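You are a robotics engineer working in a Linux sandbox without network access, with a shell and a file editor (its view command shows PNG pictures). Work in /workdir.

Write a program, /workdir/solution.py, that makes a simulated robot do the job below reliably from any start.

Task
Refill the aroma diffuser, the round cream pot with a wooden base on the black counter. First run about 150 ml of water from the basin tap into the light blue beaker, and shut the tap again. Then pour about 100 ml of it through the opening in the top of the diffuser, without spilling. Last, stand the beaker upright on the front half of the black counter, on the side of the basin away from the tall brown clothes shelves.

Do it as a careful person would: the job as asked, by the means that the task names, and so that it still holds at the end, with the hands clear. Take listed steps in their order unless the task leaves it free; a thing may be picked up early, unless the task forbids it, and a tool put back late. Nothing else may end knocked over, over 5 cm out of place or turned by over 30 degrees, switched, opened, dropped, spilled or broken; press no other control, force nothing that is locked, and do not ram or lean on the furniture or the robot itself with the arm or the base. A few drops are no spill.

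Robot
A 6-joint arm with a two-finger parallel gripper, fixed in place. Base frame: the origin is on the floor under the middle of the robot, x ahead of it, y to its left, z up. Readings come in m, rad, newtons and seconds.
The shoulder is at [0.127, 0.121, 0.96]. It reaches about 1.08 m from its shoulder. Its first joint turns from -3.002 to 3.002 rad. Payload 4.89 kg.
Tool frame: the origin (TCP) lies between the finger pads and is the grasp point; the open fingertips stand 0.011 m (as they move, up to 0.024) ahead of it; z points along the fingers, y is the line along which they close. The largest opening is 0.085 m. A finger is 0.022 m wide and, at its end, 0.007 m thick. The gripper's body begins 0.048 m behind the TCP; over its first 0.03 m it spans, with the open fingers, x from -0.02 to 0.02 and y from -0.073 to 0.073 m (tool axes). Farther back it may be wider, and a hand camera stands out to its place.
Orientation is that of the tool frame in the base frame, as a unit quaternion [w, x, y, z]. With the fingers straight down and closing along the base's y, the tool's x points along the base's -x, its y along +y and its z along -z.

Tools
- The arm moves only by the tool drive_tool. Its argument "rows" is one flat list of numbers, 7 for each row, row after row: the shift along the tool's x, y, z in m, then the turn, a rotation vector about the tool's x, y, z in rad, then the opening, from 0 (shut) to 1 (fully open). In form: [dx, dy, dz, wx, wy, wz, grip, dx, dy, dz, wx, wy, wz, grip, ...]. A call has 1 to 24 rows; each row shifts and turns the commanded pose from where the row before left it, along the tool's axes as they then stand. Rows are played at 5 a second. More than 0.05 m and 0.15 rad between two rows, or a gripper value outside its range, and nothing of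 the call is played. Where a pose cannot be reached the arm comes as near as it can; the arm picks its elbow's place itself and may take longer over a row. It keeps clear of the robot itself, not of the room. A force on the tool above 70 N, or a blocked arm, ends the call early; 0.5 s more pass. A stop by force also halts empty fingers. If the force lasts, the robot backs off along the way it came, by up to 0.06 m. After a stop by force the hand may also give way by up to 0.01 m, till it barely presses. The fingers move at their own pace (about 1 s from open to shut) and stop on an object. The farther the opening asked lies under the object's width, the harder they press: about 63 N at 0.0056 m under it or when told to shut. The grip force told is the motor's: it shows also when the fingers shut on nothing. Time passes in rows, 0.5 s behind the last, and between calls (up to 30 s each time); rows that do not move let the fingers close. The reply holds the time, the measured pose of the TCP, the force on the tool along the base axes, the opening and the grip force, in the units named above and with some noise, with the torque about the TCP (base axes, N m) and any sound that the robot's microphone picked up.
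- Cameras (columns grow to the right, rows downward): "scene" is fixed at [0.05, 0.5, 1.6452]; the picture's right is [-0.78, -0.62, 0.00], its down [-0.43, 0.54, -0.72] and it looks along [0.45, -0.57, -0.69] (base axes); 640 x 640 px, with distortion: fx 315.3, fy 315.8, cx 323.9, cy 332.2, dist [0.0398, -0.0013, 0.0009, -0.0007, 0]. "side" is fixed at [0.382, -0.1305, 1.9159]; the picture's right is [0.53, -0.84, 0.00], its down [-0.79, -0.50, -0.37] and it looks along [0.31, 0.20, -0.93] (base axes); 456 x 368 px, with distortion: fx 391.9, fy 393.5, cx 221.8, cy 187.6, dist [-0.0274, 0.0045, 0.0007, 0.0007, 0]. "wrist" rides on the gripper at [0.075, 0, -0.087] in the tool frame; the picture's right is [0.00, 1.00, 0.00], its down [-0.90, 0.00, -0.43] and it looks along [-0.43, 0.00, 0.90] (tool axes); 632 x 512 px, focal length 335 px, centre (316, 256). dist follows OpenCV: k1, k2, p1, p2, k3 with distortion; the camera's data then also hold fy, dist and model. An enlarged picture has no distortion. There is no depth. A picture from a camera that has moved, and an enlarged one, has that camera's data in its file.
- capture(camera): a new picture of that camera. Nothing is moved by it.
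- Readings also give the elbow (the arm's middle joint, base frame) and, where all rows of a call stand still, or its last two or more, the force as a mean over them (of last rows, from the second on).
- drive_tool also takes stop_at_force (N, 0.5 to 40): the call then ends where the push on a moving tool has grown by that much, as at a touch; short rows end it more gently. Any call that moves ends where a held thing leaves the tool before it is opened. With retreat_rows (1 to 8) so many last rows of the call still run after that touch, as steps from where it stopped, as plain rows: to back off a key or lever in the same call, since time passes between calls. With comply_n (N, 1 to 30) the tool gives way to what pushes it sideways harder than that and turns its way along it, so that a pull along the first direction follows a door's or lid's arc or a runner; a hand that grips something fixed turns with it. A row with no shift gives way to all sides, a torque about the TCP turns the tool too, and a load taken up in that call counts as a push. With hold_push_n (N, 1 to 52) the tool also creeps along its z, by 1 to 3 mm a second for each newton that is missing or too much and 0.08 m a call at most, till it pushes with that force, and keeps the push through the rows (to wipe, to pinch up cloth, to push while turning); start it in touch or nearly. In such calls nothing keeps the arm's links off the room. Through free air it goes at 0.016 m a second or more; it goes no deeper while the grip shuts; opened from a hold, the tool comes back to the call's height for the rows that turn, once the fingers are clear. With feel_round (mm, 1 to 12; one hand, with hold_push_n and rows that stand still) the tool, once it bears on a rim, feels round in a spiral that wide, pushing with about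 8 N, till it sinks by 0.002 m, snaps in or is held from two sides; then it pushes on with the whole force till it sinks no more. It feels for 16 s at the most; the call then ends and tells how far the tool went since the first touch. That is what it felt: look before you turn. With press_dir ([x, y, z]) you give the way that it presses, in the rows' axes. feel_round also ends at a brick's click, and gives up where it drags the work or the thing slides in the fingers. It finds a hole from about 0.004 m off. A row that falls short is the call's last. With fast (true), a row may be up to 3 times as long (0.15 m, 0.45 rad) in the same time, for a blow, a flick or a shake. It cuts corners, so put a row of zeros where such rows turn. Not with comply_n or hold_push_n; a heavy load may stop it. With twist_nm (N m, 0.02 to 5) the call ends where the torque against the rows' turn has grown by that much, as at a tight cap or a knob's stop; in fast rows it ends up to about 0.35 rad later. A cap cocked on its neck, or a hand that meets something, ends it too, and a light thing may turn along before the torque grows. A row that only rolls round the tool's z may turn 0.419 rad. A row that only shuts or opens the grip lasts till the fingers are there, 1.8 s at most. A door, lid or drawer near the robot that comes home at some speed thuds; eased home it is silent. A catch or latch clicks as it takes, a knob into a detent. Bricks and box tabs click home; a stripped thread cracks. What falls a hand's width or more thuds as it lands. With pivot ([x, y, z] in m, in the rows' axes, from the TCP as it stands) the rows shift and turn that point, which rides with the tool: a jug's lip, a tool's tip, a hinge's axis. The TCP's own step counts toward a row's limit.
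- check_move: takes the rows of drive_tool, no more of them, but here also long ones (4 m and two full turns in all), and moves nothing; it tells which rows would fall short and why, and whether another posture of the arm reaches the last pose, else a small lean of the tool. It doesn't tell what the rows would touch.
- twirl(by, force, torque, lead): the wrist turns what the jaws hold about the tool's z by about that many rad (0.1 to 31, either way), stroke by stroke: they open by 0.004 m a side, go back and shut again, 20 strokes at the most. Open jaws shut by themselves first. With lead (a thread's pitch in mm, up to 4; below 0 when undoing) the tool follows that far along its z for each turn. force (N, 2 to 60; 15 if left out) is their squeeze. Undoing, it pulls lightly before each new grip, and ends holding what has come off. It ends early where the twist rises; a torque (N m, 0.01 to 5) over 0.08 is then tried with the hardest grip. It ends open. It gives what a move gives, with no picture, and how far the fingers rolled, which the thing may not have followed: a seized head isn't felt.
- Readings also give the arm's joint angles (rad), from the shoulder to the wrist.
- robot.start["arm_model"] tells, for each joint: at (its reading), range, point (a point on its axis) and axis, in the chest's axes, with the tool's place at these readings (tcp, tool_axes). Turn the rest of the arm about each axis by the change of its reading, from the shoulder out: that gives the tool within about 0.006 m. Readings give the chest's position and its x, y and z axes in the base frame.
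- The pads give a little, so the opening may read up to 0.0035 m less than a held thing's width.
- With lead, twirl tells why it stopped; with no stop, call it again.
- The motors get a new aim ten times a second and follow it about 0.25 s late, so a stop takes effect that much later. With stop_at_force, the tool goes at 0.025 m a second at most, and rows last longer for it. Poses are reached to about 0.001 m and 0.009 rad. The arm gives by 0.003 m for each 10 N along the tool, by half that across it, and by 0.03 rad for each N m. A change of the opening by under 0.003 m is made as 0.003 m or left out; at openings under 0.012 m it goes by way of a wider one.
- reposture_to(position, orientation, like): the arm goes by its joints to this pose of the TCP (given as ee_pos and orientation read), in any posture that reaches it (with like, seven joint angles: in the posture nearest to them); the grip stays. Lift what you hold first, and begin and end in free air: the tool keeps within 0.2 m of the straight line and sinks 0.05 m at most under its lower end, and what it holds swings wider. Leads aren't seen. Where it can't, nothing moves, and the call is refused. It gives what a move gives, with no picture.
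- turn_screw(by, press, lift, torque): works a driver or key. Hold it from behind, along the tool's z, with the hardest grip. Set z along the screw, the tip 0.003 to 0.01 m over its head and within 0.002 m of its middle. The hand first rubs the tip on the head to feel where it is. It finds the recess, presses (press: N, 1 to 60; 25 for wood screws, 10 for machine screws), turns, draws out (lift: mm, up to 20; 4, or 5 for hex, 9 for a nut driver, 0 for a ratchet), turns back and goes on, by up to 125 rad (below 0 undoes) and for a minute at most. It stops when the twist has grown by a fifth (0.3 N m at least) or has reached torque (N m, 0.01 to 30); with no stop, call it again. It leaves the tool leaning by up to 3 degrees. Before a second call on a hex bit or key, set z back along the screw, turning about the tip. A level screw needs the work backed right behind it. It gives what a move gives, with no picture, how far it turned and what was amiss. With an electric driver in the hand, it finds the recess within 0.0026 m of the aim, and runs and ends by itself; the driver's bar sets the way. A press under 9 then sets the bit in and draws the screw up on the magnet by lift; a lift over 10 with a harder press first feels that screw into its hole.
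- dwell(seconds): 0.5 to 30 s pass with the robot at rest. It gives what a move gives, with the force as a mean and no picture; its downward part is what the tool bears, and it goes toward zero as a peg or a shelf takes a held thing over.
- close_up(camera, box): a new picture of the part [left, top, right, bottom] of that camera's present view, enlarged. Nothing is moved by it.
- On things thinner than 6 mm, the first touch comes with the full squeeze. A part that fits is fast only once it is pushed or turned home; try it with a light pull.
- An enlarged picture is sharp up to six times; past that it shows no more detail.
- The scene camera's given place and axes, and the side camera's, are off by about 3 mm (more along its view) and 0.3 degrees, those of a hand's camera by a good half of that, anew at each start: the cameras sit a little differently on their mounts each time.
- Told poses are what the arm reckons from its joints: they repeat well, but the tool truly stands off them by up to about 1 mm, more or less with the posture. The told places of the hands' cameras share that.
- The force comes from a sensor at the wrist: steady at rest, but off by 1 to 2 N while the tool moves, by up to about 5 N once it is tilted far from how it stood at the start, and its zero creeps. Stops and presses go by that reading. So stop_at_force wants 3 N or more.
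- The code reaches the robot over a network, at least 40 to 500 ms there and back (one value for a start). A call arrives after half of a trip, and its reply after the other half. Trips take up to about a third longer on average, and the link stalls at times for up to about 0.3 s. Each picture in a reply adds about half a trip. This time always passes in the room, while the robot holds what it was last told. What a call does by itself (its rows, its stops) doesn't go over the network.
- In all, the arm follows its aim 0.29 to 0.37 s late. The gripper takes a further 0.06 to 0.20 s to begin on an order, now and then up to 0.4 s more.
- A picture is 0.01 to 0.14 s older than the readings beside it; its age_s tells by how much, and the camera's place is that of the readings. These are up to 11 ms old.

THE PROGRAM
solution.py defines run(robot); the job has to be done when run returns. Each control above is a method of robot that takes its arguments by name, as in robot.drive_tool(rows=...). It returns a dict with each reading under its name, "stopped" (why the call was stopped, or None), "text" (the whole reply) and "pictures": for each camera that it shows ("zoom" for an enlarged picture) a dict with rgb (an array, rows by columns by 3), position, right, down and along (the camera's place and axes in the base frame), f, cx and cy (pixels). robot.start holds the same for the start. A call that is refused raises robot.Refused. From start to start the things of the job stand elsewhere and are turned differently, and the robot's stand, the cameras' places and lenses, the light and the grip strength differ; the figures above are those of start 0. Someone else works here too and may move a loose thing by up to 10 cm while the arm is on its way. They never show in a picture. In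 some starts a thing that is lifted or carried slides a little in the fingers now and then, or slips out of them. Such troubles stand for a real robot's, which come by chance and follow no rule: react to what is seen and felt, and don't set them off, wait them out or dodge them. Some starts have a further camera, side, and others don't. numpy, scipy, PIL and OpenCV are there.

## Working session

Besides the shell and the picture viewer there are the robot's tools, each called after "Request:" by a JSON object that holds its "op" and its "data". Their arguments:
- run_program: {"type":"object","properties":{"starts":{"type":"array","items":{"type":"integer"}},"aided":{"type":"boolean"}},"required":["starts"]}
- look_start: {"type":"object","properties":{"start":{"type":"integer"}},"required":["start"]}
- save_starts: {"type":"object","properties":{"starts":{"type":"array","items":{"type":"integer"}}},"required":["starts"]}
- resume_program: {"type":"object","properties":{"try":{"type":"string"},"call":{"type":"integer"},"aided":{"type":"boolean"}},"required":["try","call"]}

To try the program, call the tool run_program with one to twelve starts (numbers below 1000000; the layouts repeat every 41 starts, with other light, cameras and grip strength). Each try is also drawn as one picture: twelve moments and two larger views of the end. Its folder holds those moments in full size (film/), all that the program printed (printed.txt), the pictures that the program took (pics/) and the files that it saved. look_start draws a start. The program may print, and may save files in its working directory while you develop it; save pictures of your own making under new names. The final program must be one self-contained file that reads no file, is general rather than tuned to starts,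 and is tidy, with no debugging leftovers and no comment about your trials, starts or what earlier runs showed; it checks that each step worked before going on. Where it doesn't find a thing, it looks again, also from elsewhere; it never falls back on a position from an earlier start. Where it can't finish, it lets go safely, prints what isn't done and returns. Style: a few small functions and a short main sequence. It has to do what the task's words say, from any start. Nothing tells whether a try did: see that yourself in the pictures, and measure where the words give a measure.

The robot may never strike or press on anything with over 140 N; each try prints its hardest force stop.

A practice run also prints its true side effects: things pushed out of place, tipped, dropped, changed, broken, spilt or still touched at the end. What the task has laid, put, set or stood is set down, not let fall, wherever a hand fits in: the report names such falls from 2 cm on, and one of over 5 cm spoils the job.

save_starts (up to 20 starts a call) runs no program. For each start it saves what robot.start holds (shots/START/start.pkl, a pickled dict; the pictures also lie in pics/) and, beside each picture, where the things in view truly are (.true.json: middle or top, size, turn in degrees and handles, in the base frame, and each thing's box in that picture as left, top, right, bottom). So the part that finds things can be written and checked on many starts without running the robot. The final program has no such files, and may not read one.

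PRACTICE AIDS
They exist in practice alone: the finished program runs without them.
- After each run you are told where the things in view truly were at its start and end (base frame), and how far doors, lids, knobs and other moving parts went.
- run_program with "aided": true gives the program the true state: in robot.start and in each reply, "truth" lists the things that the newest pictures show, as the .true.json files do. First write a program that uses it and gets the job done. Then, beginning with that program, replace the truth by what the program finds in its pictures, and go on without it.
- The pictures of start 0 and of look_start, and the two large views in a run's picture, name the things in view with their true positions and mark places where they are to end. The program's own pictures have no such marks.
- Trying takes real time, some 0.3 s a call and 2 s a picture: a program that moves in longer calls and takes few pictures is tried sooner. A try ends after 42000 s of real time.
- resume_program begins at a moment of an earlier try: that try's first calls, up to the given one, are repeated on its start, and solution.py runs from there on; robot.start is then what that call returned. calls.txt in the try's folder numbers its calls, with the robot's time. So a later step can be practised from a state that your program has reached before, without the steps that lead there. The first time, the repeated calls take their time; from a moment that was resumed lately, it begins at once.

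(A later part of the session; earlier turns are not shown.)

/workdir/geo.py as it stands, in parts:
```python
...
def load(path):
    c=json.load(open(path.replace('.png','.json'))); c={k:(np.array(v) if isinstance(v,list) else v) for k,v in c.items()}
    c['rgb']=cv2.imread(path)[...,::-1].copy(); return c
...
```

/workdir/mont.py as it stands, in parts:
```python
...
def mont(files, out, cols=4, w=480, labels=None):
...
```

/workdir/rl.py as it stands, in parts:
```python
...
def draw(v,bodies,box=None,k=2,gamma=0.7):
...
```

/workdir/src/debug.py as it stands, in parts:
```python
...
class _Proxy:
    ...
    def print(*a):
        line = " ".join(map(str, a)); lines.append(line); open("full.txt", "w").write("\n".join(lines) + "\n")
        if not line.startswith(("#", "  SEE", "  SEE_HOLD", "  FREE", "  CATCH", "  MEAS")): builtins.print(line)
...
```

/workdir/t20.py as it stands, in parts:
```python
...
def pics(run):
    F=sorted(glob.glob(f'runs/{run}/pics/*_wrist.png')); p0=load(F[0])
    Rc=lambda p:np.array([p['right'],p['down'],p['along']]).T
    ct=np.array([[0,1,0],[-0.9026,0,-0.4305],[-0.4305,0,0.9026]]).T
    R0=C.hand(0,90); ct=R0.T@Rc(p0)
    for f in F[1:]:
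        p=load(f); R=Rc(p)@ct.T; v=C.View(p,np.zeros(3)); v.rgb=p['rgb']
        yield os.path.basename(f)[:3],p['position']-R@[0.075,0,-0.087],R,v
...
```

Request:
{"op": "run_program", "data": {"starts": [135,136,137,138,139,140,108,109,110,111,112,113]}}

```text
start 135: the program ran to its end; ended at 231 s after 129 calls; force stops 0; side effects: none; picture: runs/020_start135/film.png
truly, at the start (base frame, m): water beaker middle [0.549, 0.328, 0.955], turned 39.0 degrees; aroma diffuser middle [0.558, 0.188, 0.96], turned 103.0 degrees; aroma diffuser cord middle [0.423, 0.123, 0.914]; aroma diffuser plug middle [0.514, 0.107, 0.921], turned -88.0 degrees
truly, at the end (base frame, m): water beaker middle [0.67, 0.326, 0.955], turned 125.0 degrees; aroma diffuser middle [0.558, 0.188, 0.96], turned 103.0 degrees; aftershave bottle middle [0.83, 0.076, 1.454], turned -110.0 degrees; travel shampoo bottle middle [0.85, 0.113, 1.431], turned -90.0 degrees; toothpaste tube middle [0.87, 0.15, 1.462], turned -80.0 degrees; micellar water bottle middle [0.84, -0.004, 1.514], turned -115.0 degrees; plaster box middle [0.818, -0.076, 1.457], turned -112.0 degrees; aroma diffuser plug middle [0.514, 0.107, 0.921], turned -88.0 degrees; shower hose middle [0.698, 0.526, 1.217]; tissue packet middle [0.803, -0.163, 1.397], turned -89.0 degrees; aroma diffuser cord middle [0.423, 0.123, 0.914]; shower lever middle [0.78, 0.556, 1.354], turned to -0.0 degrees (shut 0.0, open 28.0); mouthwash bottle middle [0.905, 0.055, 1.05], turned -115.0 degrees
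truly, parts that move: basin tap lever turns from 0 (shut) to 26 (open) degrees: -0 at the start, -0 to 5 on the way, 0 at the end; aroma diffuser mist button slides from 0 (shut) to 3 (open) mm: -0 at the start, -0 to -0 on the way, -0 at the end; shower lever turns from 0 (shut) to 28 (open) degrees: -0 at the start, -0 to -0 on the way, -0 at the end; bin flap turns from 0 (shut) to 80 (open) degrees: 74 at the start, 74 to 74 on the way, 74 at the end; second pink conditioner bottle cap turns from 0 (shut) to 150 (open) degrees: -0 at the start, -0 to -0 on the way, -0 at the end
draw_water: there is no room for the arm
Done: drew 145 ml, poured 96 ml and stood the beaker on the counter.

start 136: the program ran to its end; ended at 175 s after 98 calls; force stops 0; side effects: none; picture: runs/020_start136/film.png
truly, at the start (base frame, m): water beaker middle [0.556, 0.125, 0.955], turned 34.0 degrees; aroma diffuser middle [0.702, 0.313, 0.96], turned 0.0 degrees; black basin top top [0.61, 0.26, 0.9], turned -90.0 degrees; crumpled t-shirt middle [0.195, -0.489, 1.465], turned 180.0 degrees; patterned t-shirt middle [0.234, -0.501, 1.17], turned 180.0 degrees; crumpled trousers middle [0.222, -0.488, 1.09], turned 180.0 degrees; crumpled hoodie middle [0.232, -0.583, 1.286], turned 180.0 degrees; crumpled sweatshirt middle [0.16, -0.535, 1.571], turned 180.0 degrees
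truly, at the end (base frame, m): water beaker middle [0.504, 0.249, 0.955], turned 26.0 degrees; aroma diffuser middle [0.702, 0.313, 0.96], turned 0.0 degrees; black basin top top [0.61, 0.26, 0.9], turned -90.0 degrees; aftershave bottle middle [0.83, 0.126, 1.454], turned -110.0 degrees; travel shampoo bottle middle [0.85, 0.163, 1.431], turned -90.0 degrees; toothpaste tube middle [0.87, 0.2, 1.462], turned -80.0 degrees; hair wax pot middle [0.87, 0.31, 1.408], turned -90.0 degrees; pot lid middle [0.87, 0.31, 1.428], turned -90.0 degrees; micellar water bottle middle [0.84, 0.046, 1.514], turned -115.0 degrees; plaster box middle [0.818, -0.026, 1.457], turned -112.0 degrees; aroma diffuser mist button middle [0.675, 0.251, 0.924], slid to -0.0 (shut 0.0, open 0.003); tissue packet middle [0.803, -0.113, 1.397], turned -89.0 degrees; mouthwash bottle middle [0.905, 0.105, 1.05], turned -115.0 degrees
truly, parts that move: basin tap lever turns from 0 (shut) to 26 (open) degrees: -0 at the start, -0 to 5.2 on the way, 0 at the end; aroma diffuser mist button slides from 0 (shut) to 3 (open) mm: -0 at the start, -0 to -0 on the way, -0 at the end; bin flap turns from 0 (shut) to 80 (open) degrees: 74 at the start, 74 to 74 on the way, 74 at the end; second pink conditioner bottle cap turns from 0 (shut) to 150 (open) degrees: -0 at the start, -0 to -0 on the way, -0 at the end
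Done: drew 148 ml, poured 95 ml and stood the beaker on the counter.

start 137: the program ran to its end; ended at 173 s after 100 calls; force stops 0; side effects: none; picture: runs/020_start137/film.png
truly, at the start (base frame, m): water beaker middle [0.594, 0.291, 0.955], turned 95.0 degrees; aroma diffuser middle [0.757, 0.153, 0.96], turned 74.0 degrees; black basin top top [0.66, 0.21, 0.9], turned -90.0 degrees
truly, at the end (base frame, m): water beaker middle [0.604, 0.162, 0.955], turned 102.0 degrees; aroma diffuser middle [0.757, 0.153, 0.96], turned 74.0 degrees; black basin top top [0.66, 0.21, 0.9], turned -90.0 degrees; aftershave bottle middle [0.88, 0.076, 1.454], turned -110.0 degrees; travel shampoo bottle middle [0.9, 0.113, 1.431], turned -90.0 degrees; hair wax pot middle [0.92, 0.26, 1.408], turned -90.0 degrees; toothpaste tube middle [0.92, 0.15, 1.462], turned -80.0 degrees; pot lid middle [0.92, 0.26, 1.428], turned -90.0 degrees; micellar water bottle middle [0.89, -0.004, 1.514], turned -115.0 degrees; plaster box middle [0.868, -0.076, 1.457], turned -112.0 degrees; shower hose middle [0.748, 0.526, 1.217]; tissue packet middle [0.853, -0.163, 1.397], turned -89.0 degrees; aroma diffuser cord middle [0.751, 0.228, 0.914]; shower lever middle [0.83, 0.556, 1.354], turned to -0.0 degrees (shut 0.0, open 28.0)
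truly, parts that move: basin tap lever turns from 0 (shut) to 26 (open) degrees: -0 at the start, -0 to 4.9 on the way, 0 at the end; aroma diffuser mist button slides from 0 (shut) to 3 (open) mm: -0 at the start, -0 to -0 on the way, -0 at the end; shower lever turns from 0 (shut) to 28 (open) degrees: -0 at the start, -0 to -0 on the way, -0 at the end; bin flap turns from 0 (shut) to 80 (open) degrees: 74 at the start, 74 to 74 on the way, 74 at the end; second pink conditioner bottle cap turns from 0 (shut) to 150 (open) degrees: -0 at the start, -0 to -0 on the way, -0 at the end
Done: drew 151 ml, poured 98 ml and stood the beaker on the counter.

start 138: the program ran to its end; ended at 174 s after 95 calls; force stops 0; side effects: none; picture: runs/020_start138/film.png
truly, at the start (base frame, m): water beaker middle [0.525, 0.33, 0.955], turned 29.0 degrees; aroma diffuser middle [0.617, 0.196, 0.96], turned -11.0 degrees; crumpled trousers middle [0.222, -0.538, 1.09], turned 180.0 degrees; patterned t-shirt middle [0.234, -0.551, 1.17], turned 180.0 degrees; tissue packet middle [0.803, -0.163, 1.397], turned -89.0 degrees; toothbrush middle [0.805, -0.318, 1.395], turned -86.0 degrees
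truly, at the end (base frame, m): water beaker middle [0.49, 0.137, 0.955], turned -30.0 degrees; aroma diffuser middle [0.617, 0.196, 0.96], turned -11.0 degrees; aftershave bottle middle [0.83, 0.076, 1.454], turned -110.0 degrees; travel shampoo bottle middle [0.85, 0.113, 1.431], turned -90.0 degrees; toothpaste tube middle [0.87, 0.15, 1.462], turned -80.0 degrees; hair wax pot middle [0.87, 0.26, 1.408], turned -90.0 degrees; pot lid middle [0.87, 0.26, 1.428], turned -90.0 degrees; micellar water bottle middle [0.84, -0.004, 1.514], turned -115.0 degrees; plaster box middle [0.818, -0.076, 1.457], turned -112.0 degrees; aroma diffuser mist button middle [0.578, 0.141, 0.924], slid to -0.0 (shut 0.0, open 0.003); tissue packet middle [0.803, -0.163, 1.397], turned -89.0 degrees; aroma diffuser cord middle [0.712, 0.294, 0.913]; mouthwash bottle middle [0.905, 0.055, 1.05], turned -115.0 degrees
truly, parts that move: basin tap lever turns from 0 (shut) to 26 (open) degrees: -0 at the start, -0 to 5.1 on the way, 0 at the end; aroma diffuser mist button slides from 0 (shut) to 3 (open) mm: -0 at the start, -0 to -0 on the way, -0 at the end; bin flap turns from 0 (shut) to 80 (open) degrees: 74 at the start, 74 to 74 on the way, 74 at the end; second pink conditioner bottle cap turns from 0 (shut) to 150 (open) degrees: -0 at the start, -0 to -0 on the way, -0 at the end
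Done: drew 149 ml, poured 102 ml and stood the beaker on the counter.

start 139: the program ran to its end; ended at 184 s after 108 calls; force stops 0; side effects: none; picture: runs/020_start139/film.png
truly, at the start (base frame, m): water beaker middle [0.527, 0.046, 0.955], turned 139.0 degrees; aroma diffuser middle [0.748, 0.21, 0.96], turned -117.0 degrees; black basin top top [0.61, 0.16, 0.9], turned -90.0 degrees; aftershave bottle middle [0.83, 0.026, 1.454], turned -110.0 degrees; travel shampoo bottle middle [0.85, 0.063, 1.431], turned -90.0 degrees; plaster box middle [0.818, -0.126, 1.457], turned -112.0 degrees; tissue packet middle [0.803, -0.213, 1.397], turned -89.0 degrees; micellar water bottle middle [0.84, -0.054, 1.514], turned -115.0 degrees; toothpaste tube middle [0.87, 0.1, 1.462], turned -80.0 degrees
truly, at the end (base frame, m): water beaker middle [0.591, 0.109, 0.955], turned 137.0 degrees; aroma diffuser middle [0.748, 0.21, 0.96], turned -117.0 degrees; black basin top top [0.61, 0.16, 0.9], turned -90.0 degrees; aftershave bottle middle [0.83, 0.026, 1.454], turned -110.0 degrees; travel shampoo bottle middle [0.85, 0.063, 1.431], turned -90.0 degrees; hair wax pot middle [0.87, 0.21, 1.408], turned -90.0 degrees; toothpaste tube middle [0.87, 0.1, 1.462], turned -80.0 degrees; pot lid middle [0.87, 0.21, 1.428], turned -90.0 degrees; micellar water bottle middle [0.84, -0.054, 1.514], turned -115.0 degrees; plaster box middle [0.818, -0.126, 1.457], turned -112.0 degrees; shower hose middle [0.698, 0.476, 1.217]; tissue packet middle [0.803, -0.213, 1.397], turned -89.0 degrees; aroma diffuser mist button middle [0.706, 0.263, 0.924], slid to -0.0 (shut 0.0, open 0.003); aroma diffuser cord middle [0.836, 0.171, 0.955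]; shower lever middle [0.78, 0.506, 1.354], turned to -0.0 degrees (shut 0.0, open 28.0); mouthwash bottle middle [0.905, 0.005, 1.05], turned -115.0 degrees
truly, parts that move: basin tap lever turns from 0 (shut) to 26 (open) degrees: -0 at the start, -0 to 5.2 on the way, 0 at the end; shower lever turns from 0 (shut) to 28 (open) degrees: -0 at the start, -0 to -0 on the way, -0 at the end; aroma diffuser mist button slides from 0 (shut) to 3 (open) mm: -0 at the start, -0 to -0 on the way, -0 at the end; bin flap turns from 0 (shut) to 80 (open) degrees: 74 at the start, 74 to 74 on the way, 74 at the end
Done: drew 148 ml, poured 106 ml and stood the beaker on the counter.

start 140: the program ran to its end; ended at 185 s after 100 calls; force stops 0; side effects: none; picture: runs/020_start140/film.png
truly, at the start (base frame, m): water beaker middle [0.583, 0.309, 0.955], turned 161.0 degrees; aroma diffuser middle [0.593, 0.094, 0.96], turned 12.0 degrees; black basin top top [0.61, 0.21, 0.9], turned -90.0 degrees; aroma diffuser mist button middle [0.578, 0.028, 0.924], slid to -0.0 (shut 0.0, open 0.003)
truly, at the end (base frame, m): water beaker middle [0.491, 0.18, 0.955], turned 129.0 degrees; aroma diffuser middle [0.593, 0.094, 0.96], turned 12.0 degrees; black basin top top [0.61, 0.21, 0.9], turned -90.0 degrees; aftershave bottle middle [0.83, 0.076, 1.454], turned -110.0 degrees; travel shampoo bottle middle [0.85, 0.113, 1.431], turned -90.0 degrees; hair wax pot middle [0.87, 0.26, 1.408], turned -90.0 degrees; toothpaste tube middle [0.87, 0.15, 1.462], turned -80.0 degrees; pot lid middle [0.87, 0.26, 1.428], turned -90.0 degrees; micellar water bottle middle [0.84, -0.004, 1.514], turned -115.0 degrees; plaster box middle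 [0.818, -0.076, 1.457], turned -112.0 degrees; shower hose middle [0.698, 0.526, 1.217]; tissue packet middle [0.803, -0.163, 1.397], turned -89.0 degrees; aroma diffuser cord middle [0.69, 0.218, 0.912]; mouthwash bottle middle [0.905, 0.055, 1.05], turned -115.0 degrees
truly, parts that move: aroma diffuser mist button slides from 0 (shut) to 3 (open) mm: -0 at the start, -0 to -0 on the way, -0 at the end; basin tap lever turns from 0 (shut) to 26 (open) degrees: -0 at the start, -0 to 4.9 on the way, 0 at the end; bin flap turns from 0 (shut) to 80 (open) degrees: 74 at the start, 74 to 74 on the way, 74 at the end; second pink conditioner bottle cap turns from 0 (shut) to 150 (open) degrees: -0 at the start, -0 to -0 on the way, -0 at the end
Done: drew 145 ml, poured 97 ml and stood the beaker on the counter.

start 108: the program ran to its end; ended at 174 s after 98 calls; force stops 0; side effects: none; picture: runs/020_start108/film.png
truly, at the start (base frame, m): water beaker middle [0.543, 0.257, 0.955], turned -28.0 degrees; aroma diffuser middle [0.69, 0.23, 0.96], turned -30.0 degrees; black basin top top [0.61, 0.21, 0.9], turned -90.0 degrees
truly, at the end (base frame, m): water beaker middle [0.555, 0.28, 0.955], turned -28.0 degrees; aroma diffuser middle [0.69, 0.23, 0.96], turned -30.0 degrees; black basin top top [0.61, 0.21, 0.9], turned -90.0 degrees; aftershave bottle middle [0.83, 0.076, 1.454], turned -110.0 degrees; travel shampoo bottle middle [0.85, 0.113, 1.431], turned -90.0 degrees; toothpaste tube middle [0.87, 0.15, 1.462], turned -80.0 degrees; micellar water bottle middle [0.84, -0.004, 1.514], turned -115.0 degrees; plaster box middle [0.818, -0.076, 1.457], turned -112.0 degrees; aroma diffuser mist button middle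 [0.635, 0.191, 0.924], slid to -0.0 (shut 0.0, open 0.003); shower hose middle [0.698, 0.526, 1.217]; tissue packet middle [0.803, -0.163, 1.397], turned -89.0 degrees; shower lever middle [0.78, 0.556, 1.354], turned to -0.0 degrees (shut 0.0, open 28.0); mouthwash bottle middle [0.905, 0.055, 1.05], turned -115.0 degrees
truly, parts that move: basin tap lever turns from 0 (shut) to 26 (open) degrees: -0 at the start, -0 to 5.2 on the way, 0 at the end; aroma diffuser mist button slides from 0 (shut) to 3 (open) mm: -0 at the start, -0 to -0 on the way, -0 at the end; shower lever turns from 0 (shut) to 28 (open) degrees: -0 at the start, -0 to -0 on the way, -0 at the end; bin flap turns from 0 (shut) to 80 (open) degrees: 74 at the start, 74 to 74 on the way, 74 at the end; second pink conditioner bottle cap turns from 0 (shut) to 150 (open) degrees: -0 at the start, -0 to -0 on the way, -0 at the end
Done: drew 151 ml, poured 98 ml and stood the beaker on the counter.

start 109: the program ran to its end; ended at 187 s after 98 calls; force stops 0; side effects: none; picture: runs/020_start109/film.png
truly, at the start (base frame, m): water beaker middle [0.471, 0.295, 0.955], turned 1.0 degrees; aroma diffuser middle [0.641, 0.273, 0.96], turned 11.0 degrees; black basin top top [0.56, 0.21, 0.9], turned -90.0 degrees; aftershave bottle middle [0.78, 0.076, 1.454], turned -110.0 degrees
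truly, at the end (base frame, m): water beaker middle [0.442, 0.236, 0.955], turned -10.0 degrees; aroma diffuser middle [0.641, 0.273, 0.96], turned 11.0 degrees; black basin top top [0.56, 0.21, 0.9], turned -90.0 degrees; aftershave bottle middle [0.78, 0.076, 1.454], turned -110.0 degrees; travel shampoo bottle middle [0.8, 0.113, 1.431], turned -90.0 degrees; toothpaste tube middle [0.82, 0.15, 1.462], turned -80.0 degrees; hair wax pot middle [0.82, 0.26, 1.408], turned -90.0 degrees; pot lid middle [0.82, 0.26, 1.428], turned -90.0 degrees; micellar water bottle middle [0.79, -0.004, 1.514], turned -115.0 degrees; plaster box middle [0.768, -0.076, 1.457], turned -112.0 degrees; aroma diffuser mist button middle [0.626, 0.207, 0.924], slid to -0.0 (shut 0.0, open 0.003); tissue packet middle [0.753, -0.163, 1.397], turned -89.0 degrees; mouthwash bottle middle [0.855, 0.055, 1.05], turned -115.0 degrees
truly, parts that move: basin tap lever turns from 0 (shut) to 26 (open) degrees: -0 at the start, -0 to 5 on the way, 0 at the end; aroma diffuser mist button slides from 0 (shut) to 3 (open) mm: -0 at the start, -0 to -0 on the way, -0 at the end; bin flap turns from 0 (shut) to 80 (open) degrees: 74 at the start, 74 to 74 on the way, 74 at the end; second pink conditioner bottle cap turns from 0 (shut) to 150 (open) degrees: -0 at the start, -0 to -0 on the way, -0 at the end
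Done: drew 146 ml, poured 103 ml and stood the beaker on the counter.

start 110: the program ran to its end; ended at 202 s after 98 calls; force stops 0; side effects: none; picture: runs/020_start110/film.png
truly, at the start (base frame, m): water beaker middle [0.547, 0.233, 0.955], turned 55.0 degrees; aroma diffuser middle [0.652, 0.045, 0.96], turned 94.0 degrees; black basin top top [0.66, 0.16, 0.9], turned -90.0 degrees; aroma diffuser cord middle [0.513, -0.011, 0.917]
truly, at the end (base frame, m): water beaker middle [0.562, 0.13, 0.955], turned 54.0 degrees; aroma diffuser middle [0.652, 0.045, 0.96], turned 94.0 degrees; black basin top top [0.66, 0.16, 0.9], turned -90.0 degrees; aftershave bottle middle [0.88, 0.026, 1.454], turned -110.0 degrees; travel shampoo bottle middle [0.9, 0.063, 1.431], turned -90.0 degrees; toothpaste tube middle [0.92, 0.1, 1.462], turned -80.0 degrees; micellar water bottle middle [0.89, -0.054, 1.514], turned -115.0 degrees; plaster box middle [0.868, -0.126, 1.457], turned -112.0 degrees; shower hose middle [0.748, 0.476, 1.217]; tissue packet middle [0.853, -0.213, 1.397], turned -89.0 degrees; aroma diffuser plug middle [0.607, -0.031, 0.921], turned -90.0 degrees; aroma diffuser cord middle [0.513, -0.011, 0.917]; shower lever middle [0.83, 0.506, 1.354], turned to -0.0 degrees (shut 0.0, open 28.0); mouthwash bottle middle [0.955, 0.005, 1.05], turned -115.0 degrees
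truly, parts that move: basin tap lever turns from 0 (shut) to 26 (open) degrees: -0 at the start, -0 to 4.8 on the way, -0 at the end; aroma diffuser mist button slides from 0 (shut) to 3 (open) mm: -0 at the start, -0 to -0 on the way, -0 at the end; shower lever turns from 0 (shut) to 28 (open) degrees: -0 at the start, -0 to -0 on the way, -0 at the end; bin flap turns from 0 (shut) to 80 (open) degrees: 74 at the start, 74 to 74 on the way, 74 at the end; second pink conditioner bottle cap turns from 0 (shut) to 150 (open) degrees: -0 at the start, -0 to -0 on the way, -0 at the end
Done: drew 142 ml, poured 100 ml and stood the beaker on the counter.

start 111: the program ran to its end; ended at 217 s after 117 calls; force stops 0; side effects: none; picture: runs/020_start111/film.png
truly, at the start (base frame, m): water beaker middle [0.695, 0.248, 0.955], turned -150.0 degrees; aroma diffuser middle [0.516, 0.276, 0.96], turned -71.0 degrees; black basin top top [0.61, 0.21, 0.9], turned -90.0 degrees; tissue packet middle [0.803, -0.163, 1.397], turned -89.0 degrees; plaster box middle [0.818, -0.076, 1.457], turned -112.0 degrees; aftershave bottle middle [0.83, 0.076, 1.454], turned -110.0 degrees; travel shampoo bottle middle [0.85, 0.113, 1.431], turned -90.0 degrees; micellar water bottle middle [0.84, -0.004, 1.514], turned -115.0 degrees; aroma diffuser mist button middle [0.449, 0.282, 0.924], slid to -0.0 (shut 0.0, open 0.003)
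truly, at the end (base frame, m): water beaker middle [0.533, 0.144, 0.955], turned -140.0 degrees; aroma diffuser middle [0.516, 0.276, 0.96], turned -71.0 degrees; black basin top top [0.61, 0.21, 0.9], turned -90.0 degrees; aftershave bottle middle [0.83, 0.076, 1.454], turned -110.0 degrees; travel shampoo bottle middle [0.85, 0.113, 1.431], turned -90.0 degrees; toothpaste tube middle [0.87, 0.15, 1.462], turned -80.0 degrees; micellar water bottle middle [0.84, -0.004, 1.514], turned -115.0 degrees; plaster box middle [0.818, -0.076, 1.457], turned -112.0 degrees; tissue packet middle [0.803, -0.163, 1.397], turned -89.0 degrees; aroma diffuser mist button middle [0.449, 0.282, 0.924], slid to -0.0 (shut 0.0, open 0.003); aroma diffuser cord middle [0.706, 0.302, 0.914]; mouthwash bottle middle [0.905, 0.055, 1.05], turned -115.0 degrees
truly, parts that move: aroma diffuser mist button slides from 0 (shut) to 3 (open) mm: -0 at the start, -0 to -0 on the way, -0 at the end; basin tap lever turns from 0 (shut) to 26 (open) degrees: -0 at the start, -0 to 4.9 on the way, -0 at the end; bin flap turns from 0 (shut) to 80 (open) degrees: 74 at the start, 74 to 74 on the way, 74 at the end; second pink conditioner bottle cap turns from 0 (shut) to 150 (open) degrees: -0 at the start, -0 to -0 on the way, -0 at the end
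pour_water: the beaker has slid too far in the fingers
Done: drew 149 ml, poured 103 ml and stood the beaker on the counter.

start 112: the program ran to its end; ended at 222 s after 128 calls; force stops 0; side effects: none; picture: runs/020_start112/film.png
truly, at the start (base frame, m): water beaker middle [0.503, 0.081, 0.955], turned 3.0 degrees; aroma diffuser middle [0.675, 0.193, 0.96], turned -95.0 degrees; black basin top top [0.61, 0.21, 0.9], turned -90.0 degrees; patterned t-shirt middle [0.234, -0.551, 1.17], turned 180.0 degrees; crumpled trousers middle [0.222, -0.538, 1.09], turned 180.0 degrees; crumpled hoodie middle [0.232, -0.633, 1.286], turned 180.0 degrees; crumpled t-shirt middle [0.195, -0.539, 1.465], turned 180.0 degrees; folded t-shirt middle [0.175, -0.586, 1.462], turned -180.0 degrees; toothbrush middle [0.805, -0.318, 1.395], turned -86.0 degrees
truly, at the end (base frame, m): water beaker middle [0.555, 0.255, 0.955], turned 0.0 degrees; aroma diffuser middle [0.675, 0.193, 0.96], turned -95.0 degrees; black basin top top [0.61, 0.21, 0.9], turned -90.0 degrees; aftershave bottle middle [0.83, 0.076, 1.454], turned -110.0 degrees; travel shampoo bottle middle [0.85, 0.113, 1.431], turned -90.0 degrees; toothpaste tube middle [0.87, 0.15, 1.462], turned -80.0 degrees; micellar water bottle middle [0.84, -0.004, 1.514], turned -115.0 degrees; plaster box middle [0.818, -0.076, 1.457], turned -112.0 degrees; aroma diffuser mist button middle [0.616, 0.226, 0.924], slid to -0.0 (shut 0.0, open 0.003); shower hose middle [0.698, 0.526, 1.217]; tissue packet middle [0.803, -0.163, 1.397], turned -89.0 degrees; mouthwash bottle middle [0.905, 0.055, 1.05], turned -115.0 degrees; shower lever middle [0.78, 0.556, 1.354], turned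 to -0.0 degrees (shut 0.0, open 28.0)
truly, parts that move: basin tap lever turns from 0 (shut) to 26 (open) degrees: -0 at the start, -0 to 4.9 on the way, 0 at the end; aroma diffuser mist button slides from 0 (shut) to 3 (open) mm: -0 at the start, -0 to -0 on the way, -0 at the end; shower lever turns from 0 (shut) to 28 (open) degrees: -0 at the start, -0 to -0 on the way, -0 at the end; bin flap turns from 0 (shut) to 80 (open) degrees: 74 at the start, 74 to 74 on the way, 74 at the end; second pink conditioner bottle cap turns from 0 (shut) to 150 (open) degrees: -0 at the start, -0 to -0 on the way, -0 at the end
pour_water: the beaker has slid too far in the fingers
Done: drew 145 ml, poured 99 ml and stood the beaker on the counter.

start 113: the program ran to its end; ended at 261 s after 129 calls; force stops 0; side effects: none; picture: runs/020_start113/film.png
truly, at the start (base frame, m): water beaker middle [0.541, 0.083, 0.955], turned 62.0 degrees; aroma diffuser middle [0.678, 0.311, 0.96], turned -129.0 degrees; black basin top top [0.61, 0.21, 0.9], turned -90.0 degrees; tissue packet middle [0.803, -0.163, 1.397], turned -89.0 degrees
truly, at the end (base frame, m): water beaker middle [0.591, 0.219, 0.955], turned 53.0 degrees; aroma diffuser middle [0.678, 0.311, 0.96], turned -129.0 degrees; black basin top top [0.61, 0.21, 0.9], turned -90.0 degrees; aftershave bottle middle [0.83, 0.076, 1.454], turned -110.0 degrees; travel shampoo bottle middle [0.85, 0.113, 1.431], turned -90.0 degrees; hair wax pot middle [0.87, 0.26, 1.408], turned -90.0 degrees; toothpaste tube middle [0.87, 0.15, 1.462], turned -80.0 degrees; pot lid middle [0.87, 0.26, 1.428], turned -90.0 degrees; micellar water bottle middle [0.84, -0.004, 1.514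], turned -115.0 degrees; plaster box middle [0.818, -0.076, 1.457], turned -112.0 degrees; shower hose middle [0.698, 0.526, 1.217]; tissue packet middle [0.803, -0.163, 1.397], turned -89.0 degrees; aroma diffuser cord middle [0.78, 0.294, 0.961]; shower lever middle [0.78, 0.556, 1.354], turned to -0.0 degrees (shut 0.0, open 28.0); mouthwash bottle middle [0.905, 0.055, 1.05], turned -115.0 degrees
truly, parts that move: basin tap lever turns from 0 (shut) to 26 (open) degrees: -0 at the start, -0 to 4.9 on the way, -0 at the end; shower lever turns from 0 (shut) to 28 (open) degrees: -0 at the start, -0 to -0 on the way, -0 at the end; aroma diffuser mist button slides from 0 (shut) to 3 (open) mm: -0 at the start, -0 to -0 on the way, -0 at the end; bin flap turns from 0 (shut) to 80 (open) degrees: 74 at the start, 74 to 74 on the way, 74 at the end; second pink conditioner bottle cap turns from 0 (shut) to 150 (open) degrees: -0 at the start, -0 to -0 on the way, -0 at the end
pour_water: too little water was poured
Done: drew 146 ml, poured 101 ml and stood the beaker on the counter.
```

View /workdir/runs/020_start135/film.png

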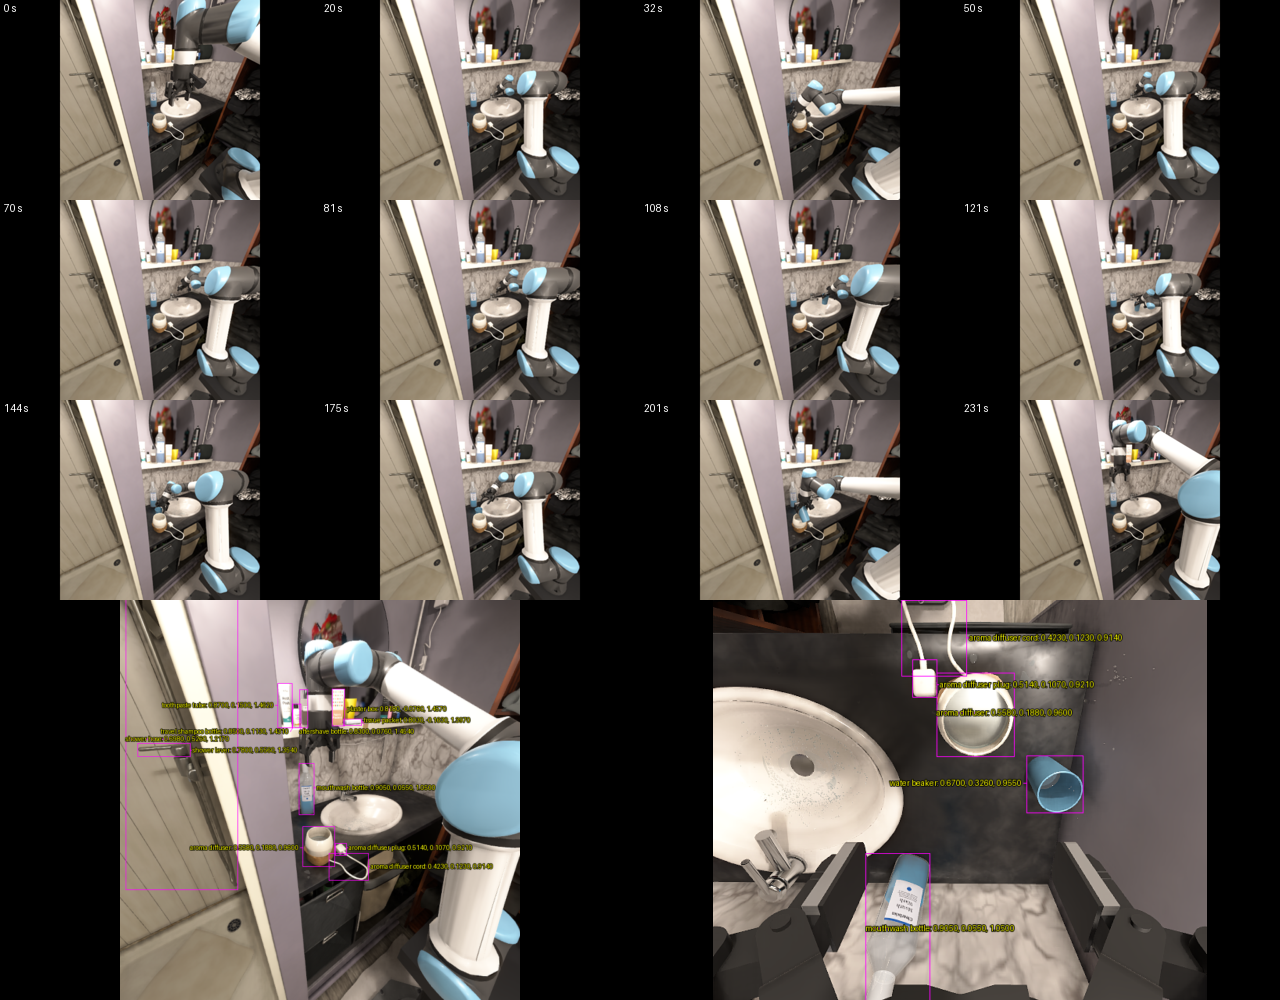

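```bash
cd /workdir; cat > t22.py <<'E'
from t20 import *
run=sys.argv[1]; lo,hi=int(sys.argv[2]),int(sys.argv[3]); o=np.array(eval(sys.argv[4])); ims=[];lab=[]
for n,p,R,v in pics(run):
    if not lo<=int(n)<=hi: continue
    pitch=-np.degrees(np.arcsin(R[2,2].clip(-1,1))); yaw=np.degrees(np.arctan2(-R[0,1],R[1,1]))
    s=f'{n} p {(p-o).round(3)} y {yaw:.0f} p {pitch:.0f}'; print(s); ims.append(draw(v,[],k=1)); lab.append(s)
mont(ims,'/tmp/s.png',5,380,lab)
E
python3 t22.py 020_start135 5 100 "[0.728,-0.2233,0]"; sed -n 1,75p runs/020_start135/calls.txt | tr '\n' ';'
```

```text
005 p [-0.132  0.013  1.33 ] y 0 p 89
007 p [-0.154  0.388  1.308] y 0 p 90
011 p [0.04  0.01  1.084] y -0 p 55
020 p [0.04  0.01  1.084] y 0 p 55
024 p [-0.214  0.512  1.089] y 50 p 55
026 p [-0.199  0.528  1.037] y 50 p 55
034 p [0.04  0.011 1.083] y -0 p 55
043 p [0.041 0.01  1.084] y -0 p 55
047 p [-0.152  0.39   1.311] y -0 p 89
049 p [-0.152  0.388  1.309] y 0 p 89
053 p [0.039 0.01  1.084] y 0 p 55
063 p [0.04  0.01  1.084] y 0 p 55
067 p [-0.153  0.489  1.09 ] y 20 p 55
069 p [-0.134  0.495  1.036] y 20 p 55
072 p [-0.108  0.504  0.985] y 20 p 54
075 p [-0.108  0.505  1.135] y 20 p 55
078 p [-0.067  0.01   1.053] y 0 p 54
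080 p [-0.028  0.01   0.9  ] y 0 p 54
094 p [-0.068  0.009  1.051] y 0 p 54
098 p [-0.056  0.344  1.013] y 100 p 54
1 2.5 s drive_tool;2 2.7 s capture;3 5.4 s drive_tool;4 5.5 s capture;5 9.3 s drive_tool;6 9.4 s capture;7 14.9 s drive_tool;8 15.9 s drive_tool;9 16.0 s capture;10 18.3 s drive_tool;11 20.0 s drive_tool;12 21.6 s drive_tool;13 23.2 s drive_tool;14 24.7 s drive_tool;15 25.7 s drive_tool;16 25.8 s capture;17 27.4 s drive_tool;18 32.0 s drive_tool;19 32.1 s capture;20 36.0 s drive_tool;21 36.1 s capture;22 38.0 s drive_tool;23 39.0 s drive_tool;24 40.1 s drive_tool;25 44.7 s drive_tool;26 45.7 s drive_tool;27 45.8 s capture;28 48.0 s drive_tool;29 49.8 s drive_tool;30 51.4 s drive_tool;31 53.4 s drive_tool;32 54.9 s drive_tool;33 55.9 s drive_tool;34 56.0 s capture;35 57.9 s drive_tool;36 61.9 s drive_tool;37 62.0 s capture;38 64.0 s drive_tool;39 64.1 s capture;40 69.6 s drive_tool;41 70.7 s drive_tool;42 70.9 s capture;43 73.2 s drive_tool;44 75.0 s drive_tool;45 76.6 s drive_tool;46 77.5 s drive_tool;47 79.5 s drive_tool;48 81.1 s drive_tool;49 82.0 s drive_tool;50 82.2 s capture;51 84.1 s drive_tool;52 88.5 s drive_tool;53 88.6 s capture;54 92.6 s drive_tool;55 92.7 s capture;56 96.6 s drive_tool;57 96.7 s capture;58 98.6 s drive_tool;59 101.0 s drive_tool;60 101.1 s capture;61 107.8 s drive_tool;62 107.9 s capture;63 111.0 s drive_tool;64 111.2 s capture;65 114.4 s drive_tool;66 116.0 s dwell;67 117.6 s dwell;68 119.2 s dwell;69 120.8 s dwell;70 122.4 s dwell;71 124.0 s dwell;72 125.7 s dwell;73 127.3 s dwell;74 131.1 s drive_tool;75 131.2 s capture;
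```

View /tmp/s.png

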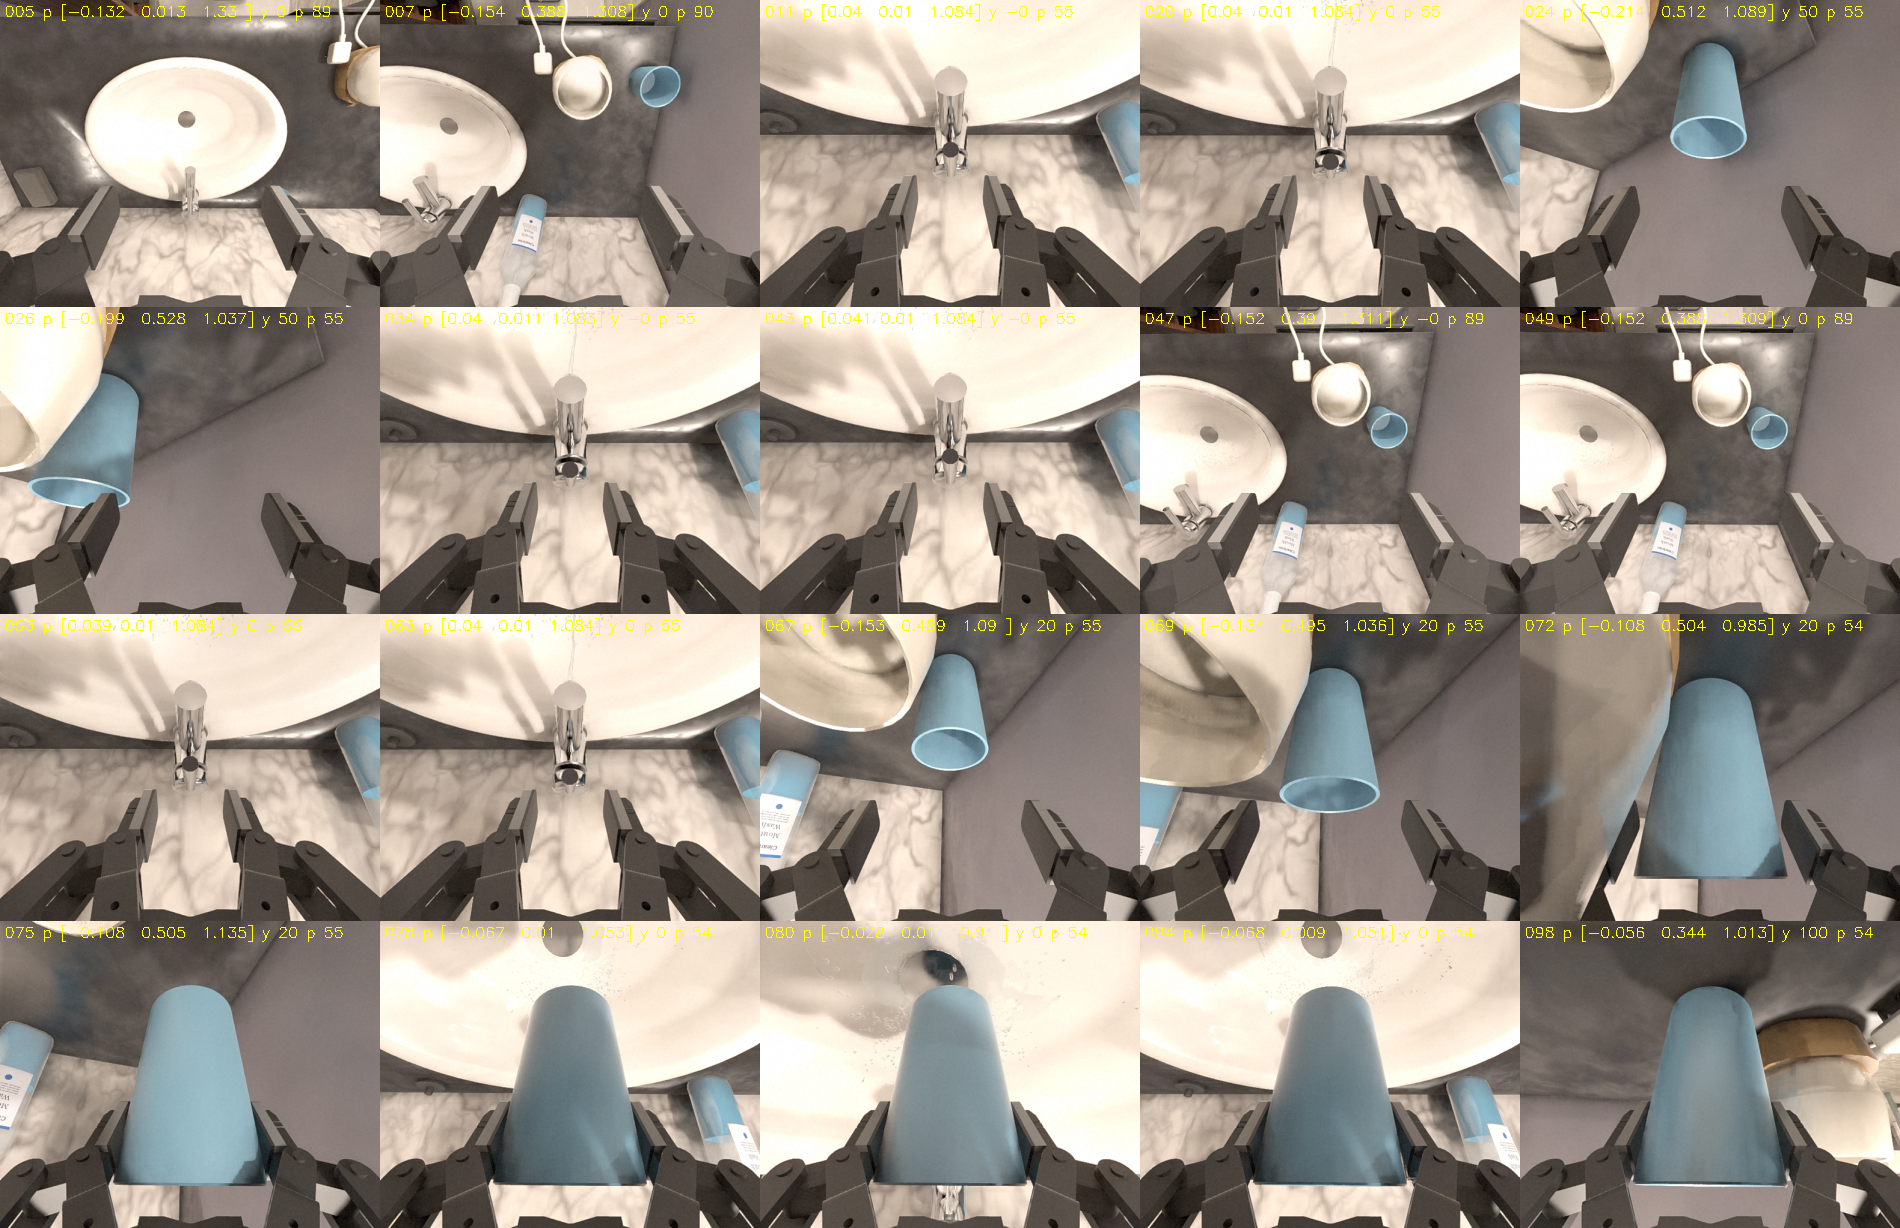

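```bash
cd /workdir; cat jit.py; sed -n 58,80p mock.py; python3 - <<'E'
import json,glob
for f in sorted(glob.glob('shots/0/pics/*.true.json'))[:1]:
    t=json.load(open(f)); t=t if isinstance(t,list) else t.get('things',t)
    for x in t:
        if isinstance(x,dict) and any(k in x['name'] for k in('basin','beaker','goal')): print(x)
E
grep -v Done /tmp/mock.out | cut -c1-150
```

```text
import mock as M, numpy as np, sys, io, contextlib
C=M.C
rng=np.random.default_rng(int(sys.argv[1])); which=sys.argv[2]
def ok(P,r):
    return -0.293+r*.8<P[0]<0.222-r and P[1]<0.615-r and (P[0]/(0.209+r))**2+(P[1]/(0.273+r))**2>1 and np.hypot(P[0]-.177,P[1]-.28)>r+.04
def jitter(B,D):
    while True:
        d=rng.uniform(0.04,0.1)*C.turn(C.UP,rng.uniform(0,360))@C.X
        b,dd=(B+d,D) if which=='B' else (B,D+d)
        if (ok(b,0.045) if which=='B' else ok(dd,0.07)) and np.linalg.norm(b-dd)>0.115: return b,dd
bad=0
for i in list(range(41))*2:
    f=io.StringIO()
    with contextlib.redirect_stdout(f): M.one(i,jitter)
    t=f.getvalue()
    if not t.startswith('Done'): bad+=1; print(t.split('\n')[0][:60],'|',t.strip().split('\n')[-1][:170])
print('bad',bad)
ARMS=[]; ini=C.Arm.__init__
def init(s,r): ini(s,r); ARMS.append(s)
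C.Arm.__init__=init
def one(i,jitter=None):
    th=truth(i); o=offset(i)+B0
    B,D=[np.array([*th[n]['centre'][:2],0.9])-o for n in('water beaker','aroma diffuser')]
    if jitter is not None: B,D=jitter(B,D)
    r=Robot(i,B.copy(),D,o); LOG.clear(); t=time.time()
    try: C.run(r)
    except Exception as e: print('   FAIL',repr(e),[f.name for f in traceback.extract_tb(e.__traceback__)][2:])
    a=ARMS[-1]
    print(i,'B',B[:2].round(2),'D',D[:2].round(2),'end',r.B[:2].round(2),'pour',np.round(getattr(a,'pour_log',0),0),sorted(LOG)[:2],'t',round(r.t),'jump',round(r.jump,2),'cpu',round(time.time()-t,1))
if __name__=='__main__':
    for i in (map(int,sys.argv[1:]) if sys.argv[1:] else range(41)): one(i)
{'name': 'water beaker', 'centre': [0.632, 0.334, 0.955], 'size': [0.072, 0.07, 0.11], 'yaw': 6.0, 'tilt': 0, 'foot_top_z': [0.9, 1.01], 'box': [189, 371, 206, 405]}
{'name': 'black basin top', 'top': [0.66, 0.21, 0.9], 'size': [0.26, 0.28], 'yaw': -90.0}
0 B [-0.15  0.56] D [0.01 0.33] end [-0.15  0.43] pour 0 [(17, 'travel<aim'), (17, 'travel<put_down')] t 131 jump 0.29 cpu 0.9
1 B [-0.15  0.57] D [0.   0.52] end [-0.15  0.43] pour 0 [(6, 'aim<pour_water'), (6, 'pouring_pitch<pour_water')] t 129 jump 0.3 cpu 0.8
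2 B [-0.16  0.45] D [0.02 0.37] end [-0.15  0.43] pour 0 [(17, 'travel<aim'), (17, 'travel<put_down')] t 129 jump 0.29 cpu 0.9
3 B [-0.24  0.52] D [-0.05  0.41] end [-0.17  0.43] pour 0 [(17, 'travel<aim'), (17, 'travel<put_down')] t 133 jump 0.29 cpu 0.8
4 B [-0.19  0.45] D [0.01 0.36] end [-0.15  0.43] pour 0 [(17, 'travel<aim'), (17, 'travel<put_down')] t 130 jump 0.3 cpu 0.9
5 B [-0.25  0.53] D [-0.05  0.45] end [-0.17  0.4 ] pour 0 [(17, 'travel<aim'), (17, 'travel<put_down')] t 131 jump 0.29 cpu 0.9
6 B [-0.16  0.47] D [0.   0.36] end [-0.15  0.42] pour 0 [(17, 'travel<aim'), (17, 'travel<put_down')] t 128 jump 0.28 cpu 0.8
7 B [-0.16  0.49] D [-0.01  0.37] end [-0.15  0.43] pour 0 [(17, 'travel<aim'), (17, 'travel<put_down')] t 130 jump 0.3 cpu 0.8
8 B [-0.26  0.49] D [-0.04  0.44] end [-0.17  0.43] pour 0 [(17, 'travel<aim'), (17, 'travel<put_down')] t 133 jump 0.29 cpu 0.8
9 B [-0.24  0.49] D [-0.04  0.33] end [-0.15  0.43] pour 0 [(17, 'travel<aim'), (17, 'travel<put_down')] t 133 jump 0.3 cpu 0.8
10 B [-0.12  0.53] D [-0.2   0.34] end [-0.13  0.49] pour 0 [(17, 'travel<aim'), (17, 'travel<put_down')] t 132 jump 0.22 cpu 0.9
11 B [0.02 0.46] D [-0.2   0.53] end [-0.13  0.42] pour 0 [(17, 'travel<aim'), (17, 'travel<put_down')] t 131 jump 0.29 cpu 0.9
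12 B [-0.18  0.55] D [-0.17  0.41] end [-0.06  0.34] pour 0 [(16, 'pick_up<draw_water'), (17, 'travel<aim')] t 135 jump 0.25 cpu 1.0
13 B [-0.17  0.3 ] D [-0.03  0.49] end [-0.16  0.43] pour 0 [(11, 'aim<pour_water'), (11, 'pouring_pitch<pour_water')] t 126 jump 0.28 cpu 0.8
14 B [-0.18  0.51] D [-0.02  0.38] end [-0.15  0.43] pour 0 [(17, 'travel<aim'), (17, 'travel<put_down')] t 131 jump 0.29 cpu 0.8
15 B [-0.2   0.55] D [-0.11  0.42] end [-0.23  0.45] pour 0 [(17, 'travel<aim'), (17, 'travel<put_down')] t 130 jump 0.26 cpu 0.8
16 B [-0.2   0.32] D [0.02 0.48] end [-0.15  0.43] pour 0 [(11, 'aim<pour_water'), (11, 'pouring_pitch<pour_water')] t 128 jump 0.3 cpu 0.8
17 B [-0.15  0.53] D [-0.14  0.32] end [-0.18  0.44] pour 0 [(17, 'travel<aim'), (17, 'travel<put_down')] t 132 jump 0.22 cpu 0.8
18 B [-0.21  0.29] D [-0.15  0.52] end [-0.15  0.38] pour 0 [(17, 'travel<aim'), (17, 'travel<put_down')] t 128 jump 0.29 cpu 0.8
19 B [-0.14  0.49] D [-0.01  0.49] end [-0.15  0.43] pour 0 [(11, 'aim<pour_water'), (11, 'pouring_pitch<pour_water')] t 130 jump 0.3 cpu 0.8
20 B [-0.01  0.35] D [-0.06  0.52] end [-0.16  0.43] pour 0 [(11, 'aim<pour_water'), (11, 'pouring_pitch<pour_water')] t 126 jump 0.3 cpu 0.9
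21 B [-0.25  0.37] D [0.03 0.4 ] end [-0.15  0.43] pour 0 [(17, 'travel<aim'), (17, 'travel<put_down')] t 131 jump 0.3 cpu 0.8
22 B [-0.21  0.48] D [-0.    0.42] end [-0.15  0.43] pour 0 [(17, 'travel<aim'), (17, 'travel<put_down')] t 130 jump 0.3 cpu 0.8
23 B [-0.24  0.31] D [-0.03  0.5 ] end [-0.15  0.43] pour 0 [(11, 'aim<pour_water'), (11, 'pouring_pitch<pour_water')] t 128 jump 0.29 cpu 0.8
24 B [-0.21  0.44] D [-0.07  0.43] end [-0.19  0.43] pour 0 [(17, 'travel<aim'), (17, 'travel<put_down')] t 131 jump 0.27 cpu 0.8
25 B [-0.16  0.54] D [0.01 0.38] end [-0.15  0.43] pour 0 [(17, 'travel<aim'), (17, 'travel<put_down')] t 132 jump 0.3 cpu 0.8
26 B [-0.18  0.48] D [-0.04  0.45] end [-0.17  0.43] pour 0 [(17, 'travel<aim'), (17, 'travel<put_down')] t 131 jump 0.29 cpu 0.8
27 B [-0.21  0.52] D [-0.04  0.5 ] end [-0.15  0.43] pour 0 [(11, 'aim<pour_water'), (11, 'pouring_pitch<pour_water')] t 129 jump 0.3 cpu 0.8
28 B [-0.23  0.51] D [-0.13  0.32] end [-0.18  0.44] pour 0 [(17, 'travel<aim'), (17, 'travel<put_down')] t 133 jump 0.28 cpu 0.8
29 B [-0.03  0.47] D [-0.21  0.5 ] end [-0.11  0.4 ] pour 0 [(17, 'travel<aim'), (17, 'travel<put_down')] t 133 jump 0.25 cpu 0.8
30 B [-0.22  0.3 ] D [-0.05  0.42] end [-0.17  0.45] pour 0 [(17, 'travel<aim'), (17, 'travel<put_down')] t 130 jump 0.29 cpu 0.9
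31 B [-0.19  0.31] D [-0.05  0.53] end [-0.15  0.43] pour 0 [(11, 'aim<pour_water'), (11, 'pouring_pitch<pour_water')] t 127 jump 0.29 cpu 0.9
32 B [-0.13  0.38] D [-0.18  0.54] end [-0.14  0.43] pour 0 [(14, 'aim<pour_water'), (14, 'pouring_pitch<pour_water')] t 129 jump 0.23 cpu 0.8
33 B [-0.22  0.5 ] D [0.02 0.34] end [-0.15  0.43] pour 0 [(17, 'travel<aim'), (17, 'travel<put_down')] t 131 jump 0.29 cpu 0.8
34 B [-0.25  0.49] D [-0.03  0.49] end [-0.15  0.43] pour 0 [(11, 'aim<pour_water'), (11, 'pouring_pitch<pour_water')] t 130 jump 0.29 cpu 0.8
35 B [-0.19  0.51] D [-0.02  0.47] end [-0.15  0.43] pour 0 [(17, 'travel<aim'), (17, 'travel<put_down')] t 133 jump 0.29 cpu 1.0
36 B [-0.22  0.57] D [0.01 0.44] end [-0.15  0.42] pour 0 [(8, 'travel<catch_water'), (17, 'travel<aim')] t 131 jump 0.3 cpu 0.8
37 B [-0.14  0.32] D [-0.06  0.46] end [-0.17  0.4 ] pour 0 [(17, 'travel<aim'), (17, 'travel<put_down')] t 128 jump 0.29 cpu 0.9
38 B [-0.2   0.53] D [0.   0.33] end [-0.16  0.42] pour 0 [(17, 'travel<aim'), (17, 'travel<put_down')] t 129 jump 0.29 cpu 0.9
39 B [-0.23  0.36] D [-0.14  0.5 ] end [-0.2   0.38] pour 0 [(17, 'travel<aim'), (17, 'travel<put_down')] t 128 jump 0.28 cpu 1.4
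40 B [-0.15  0.4 ] D [-0.02  0.45] end [-0.15  0.43] pour 0 [(17, 'travel<aim'), (17, 'travel<put_down')] t 130 jump 0.3 cpu 1.4
```

```bash
cd /workdir; (OMP_NUM_THREADS=1 timeout 550 python3 jit.py 1 B > /tmp/j1.out 2>&1 &); OMP_NUM_THREADS=1 timeout 550 python3 jit.py 2 B > /tmp/j2.out 2>&1; sleep 5; tail -30 /tmp/j1.out /tmp/j2.out | cut -c1-220
```

```text
tail: option used in invalid context -- 3
```

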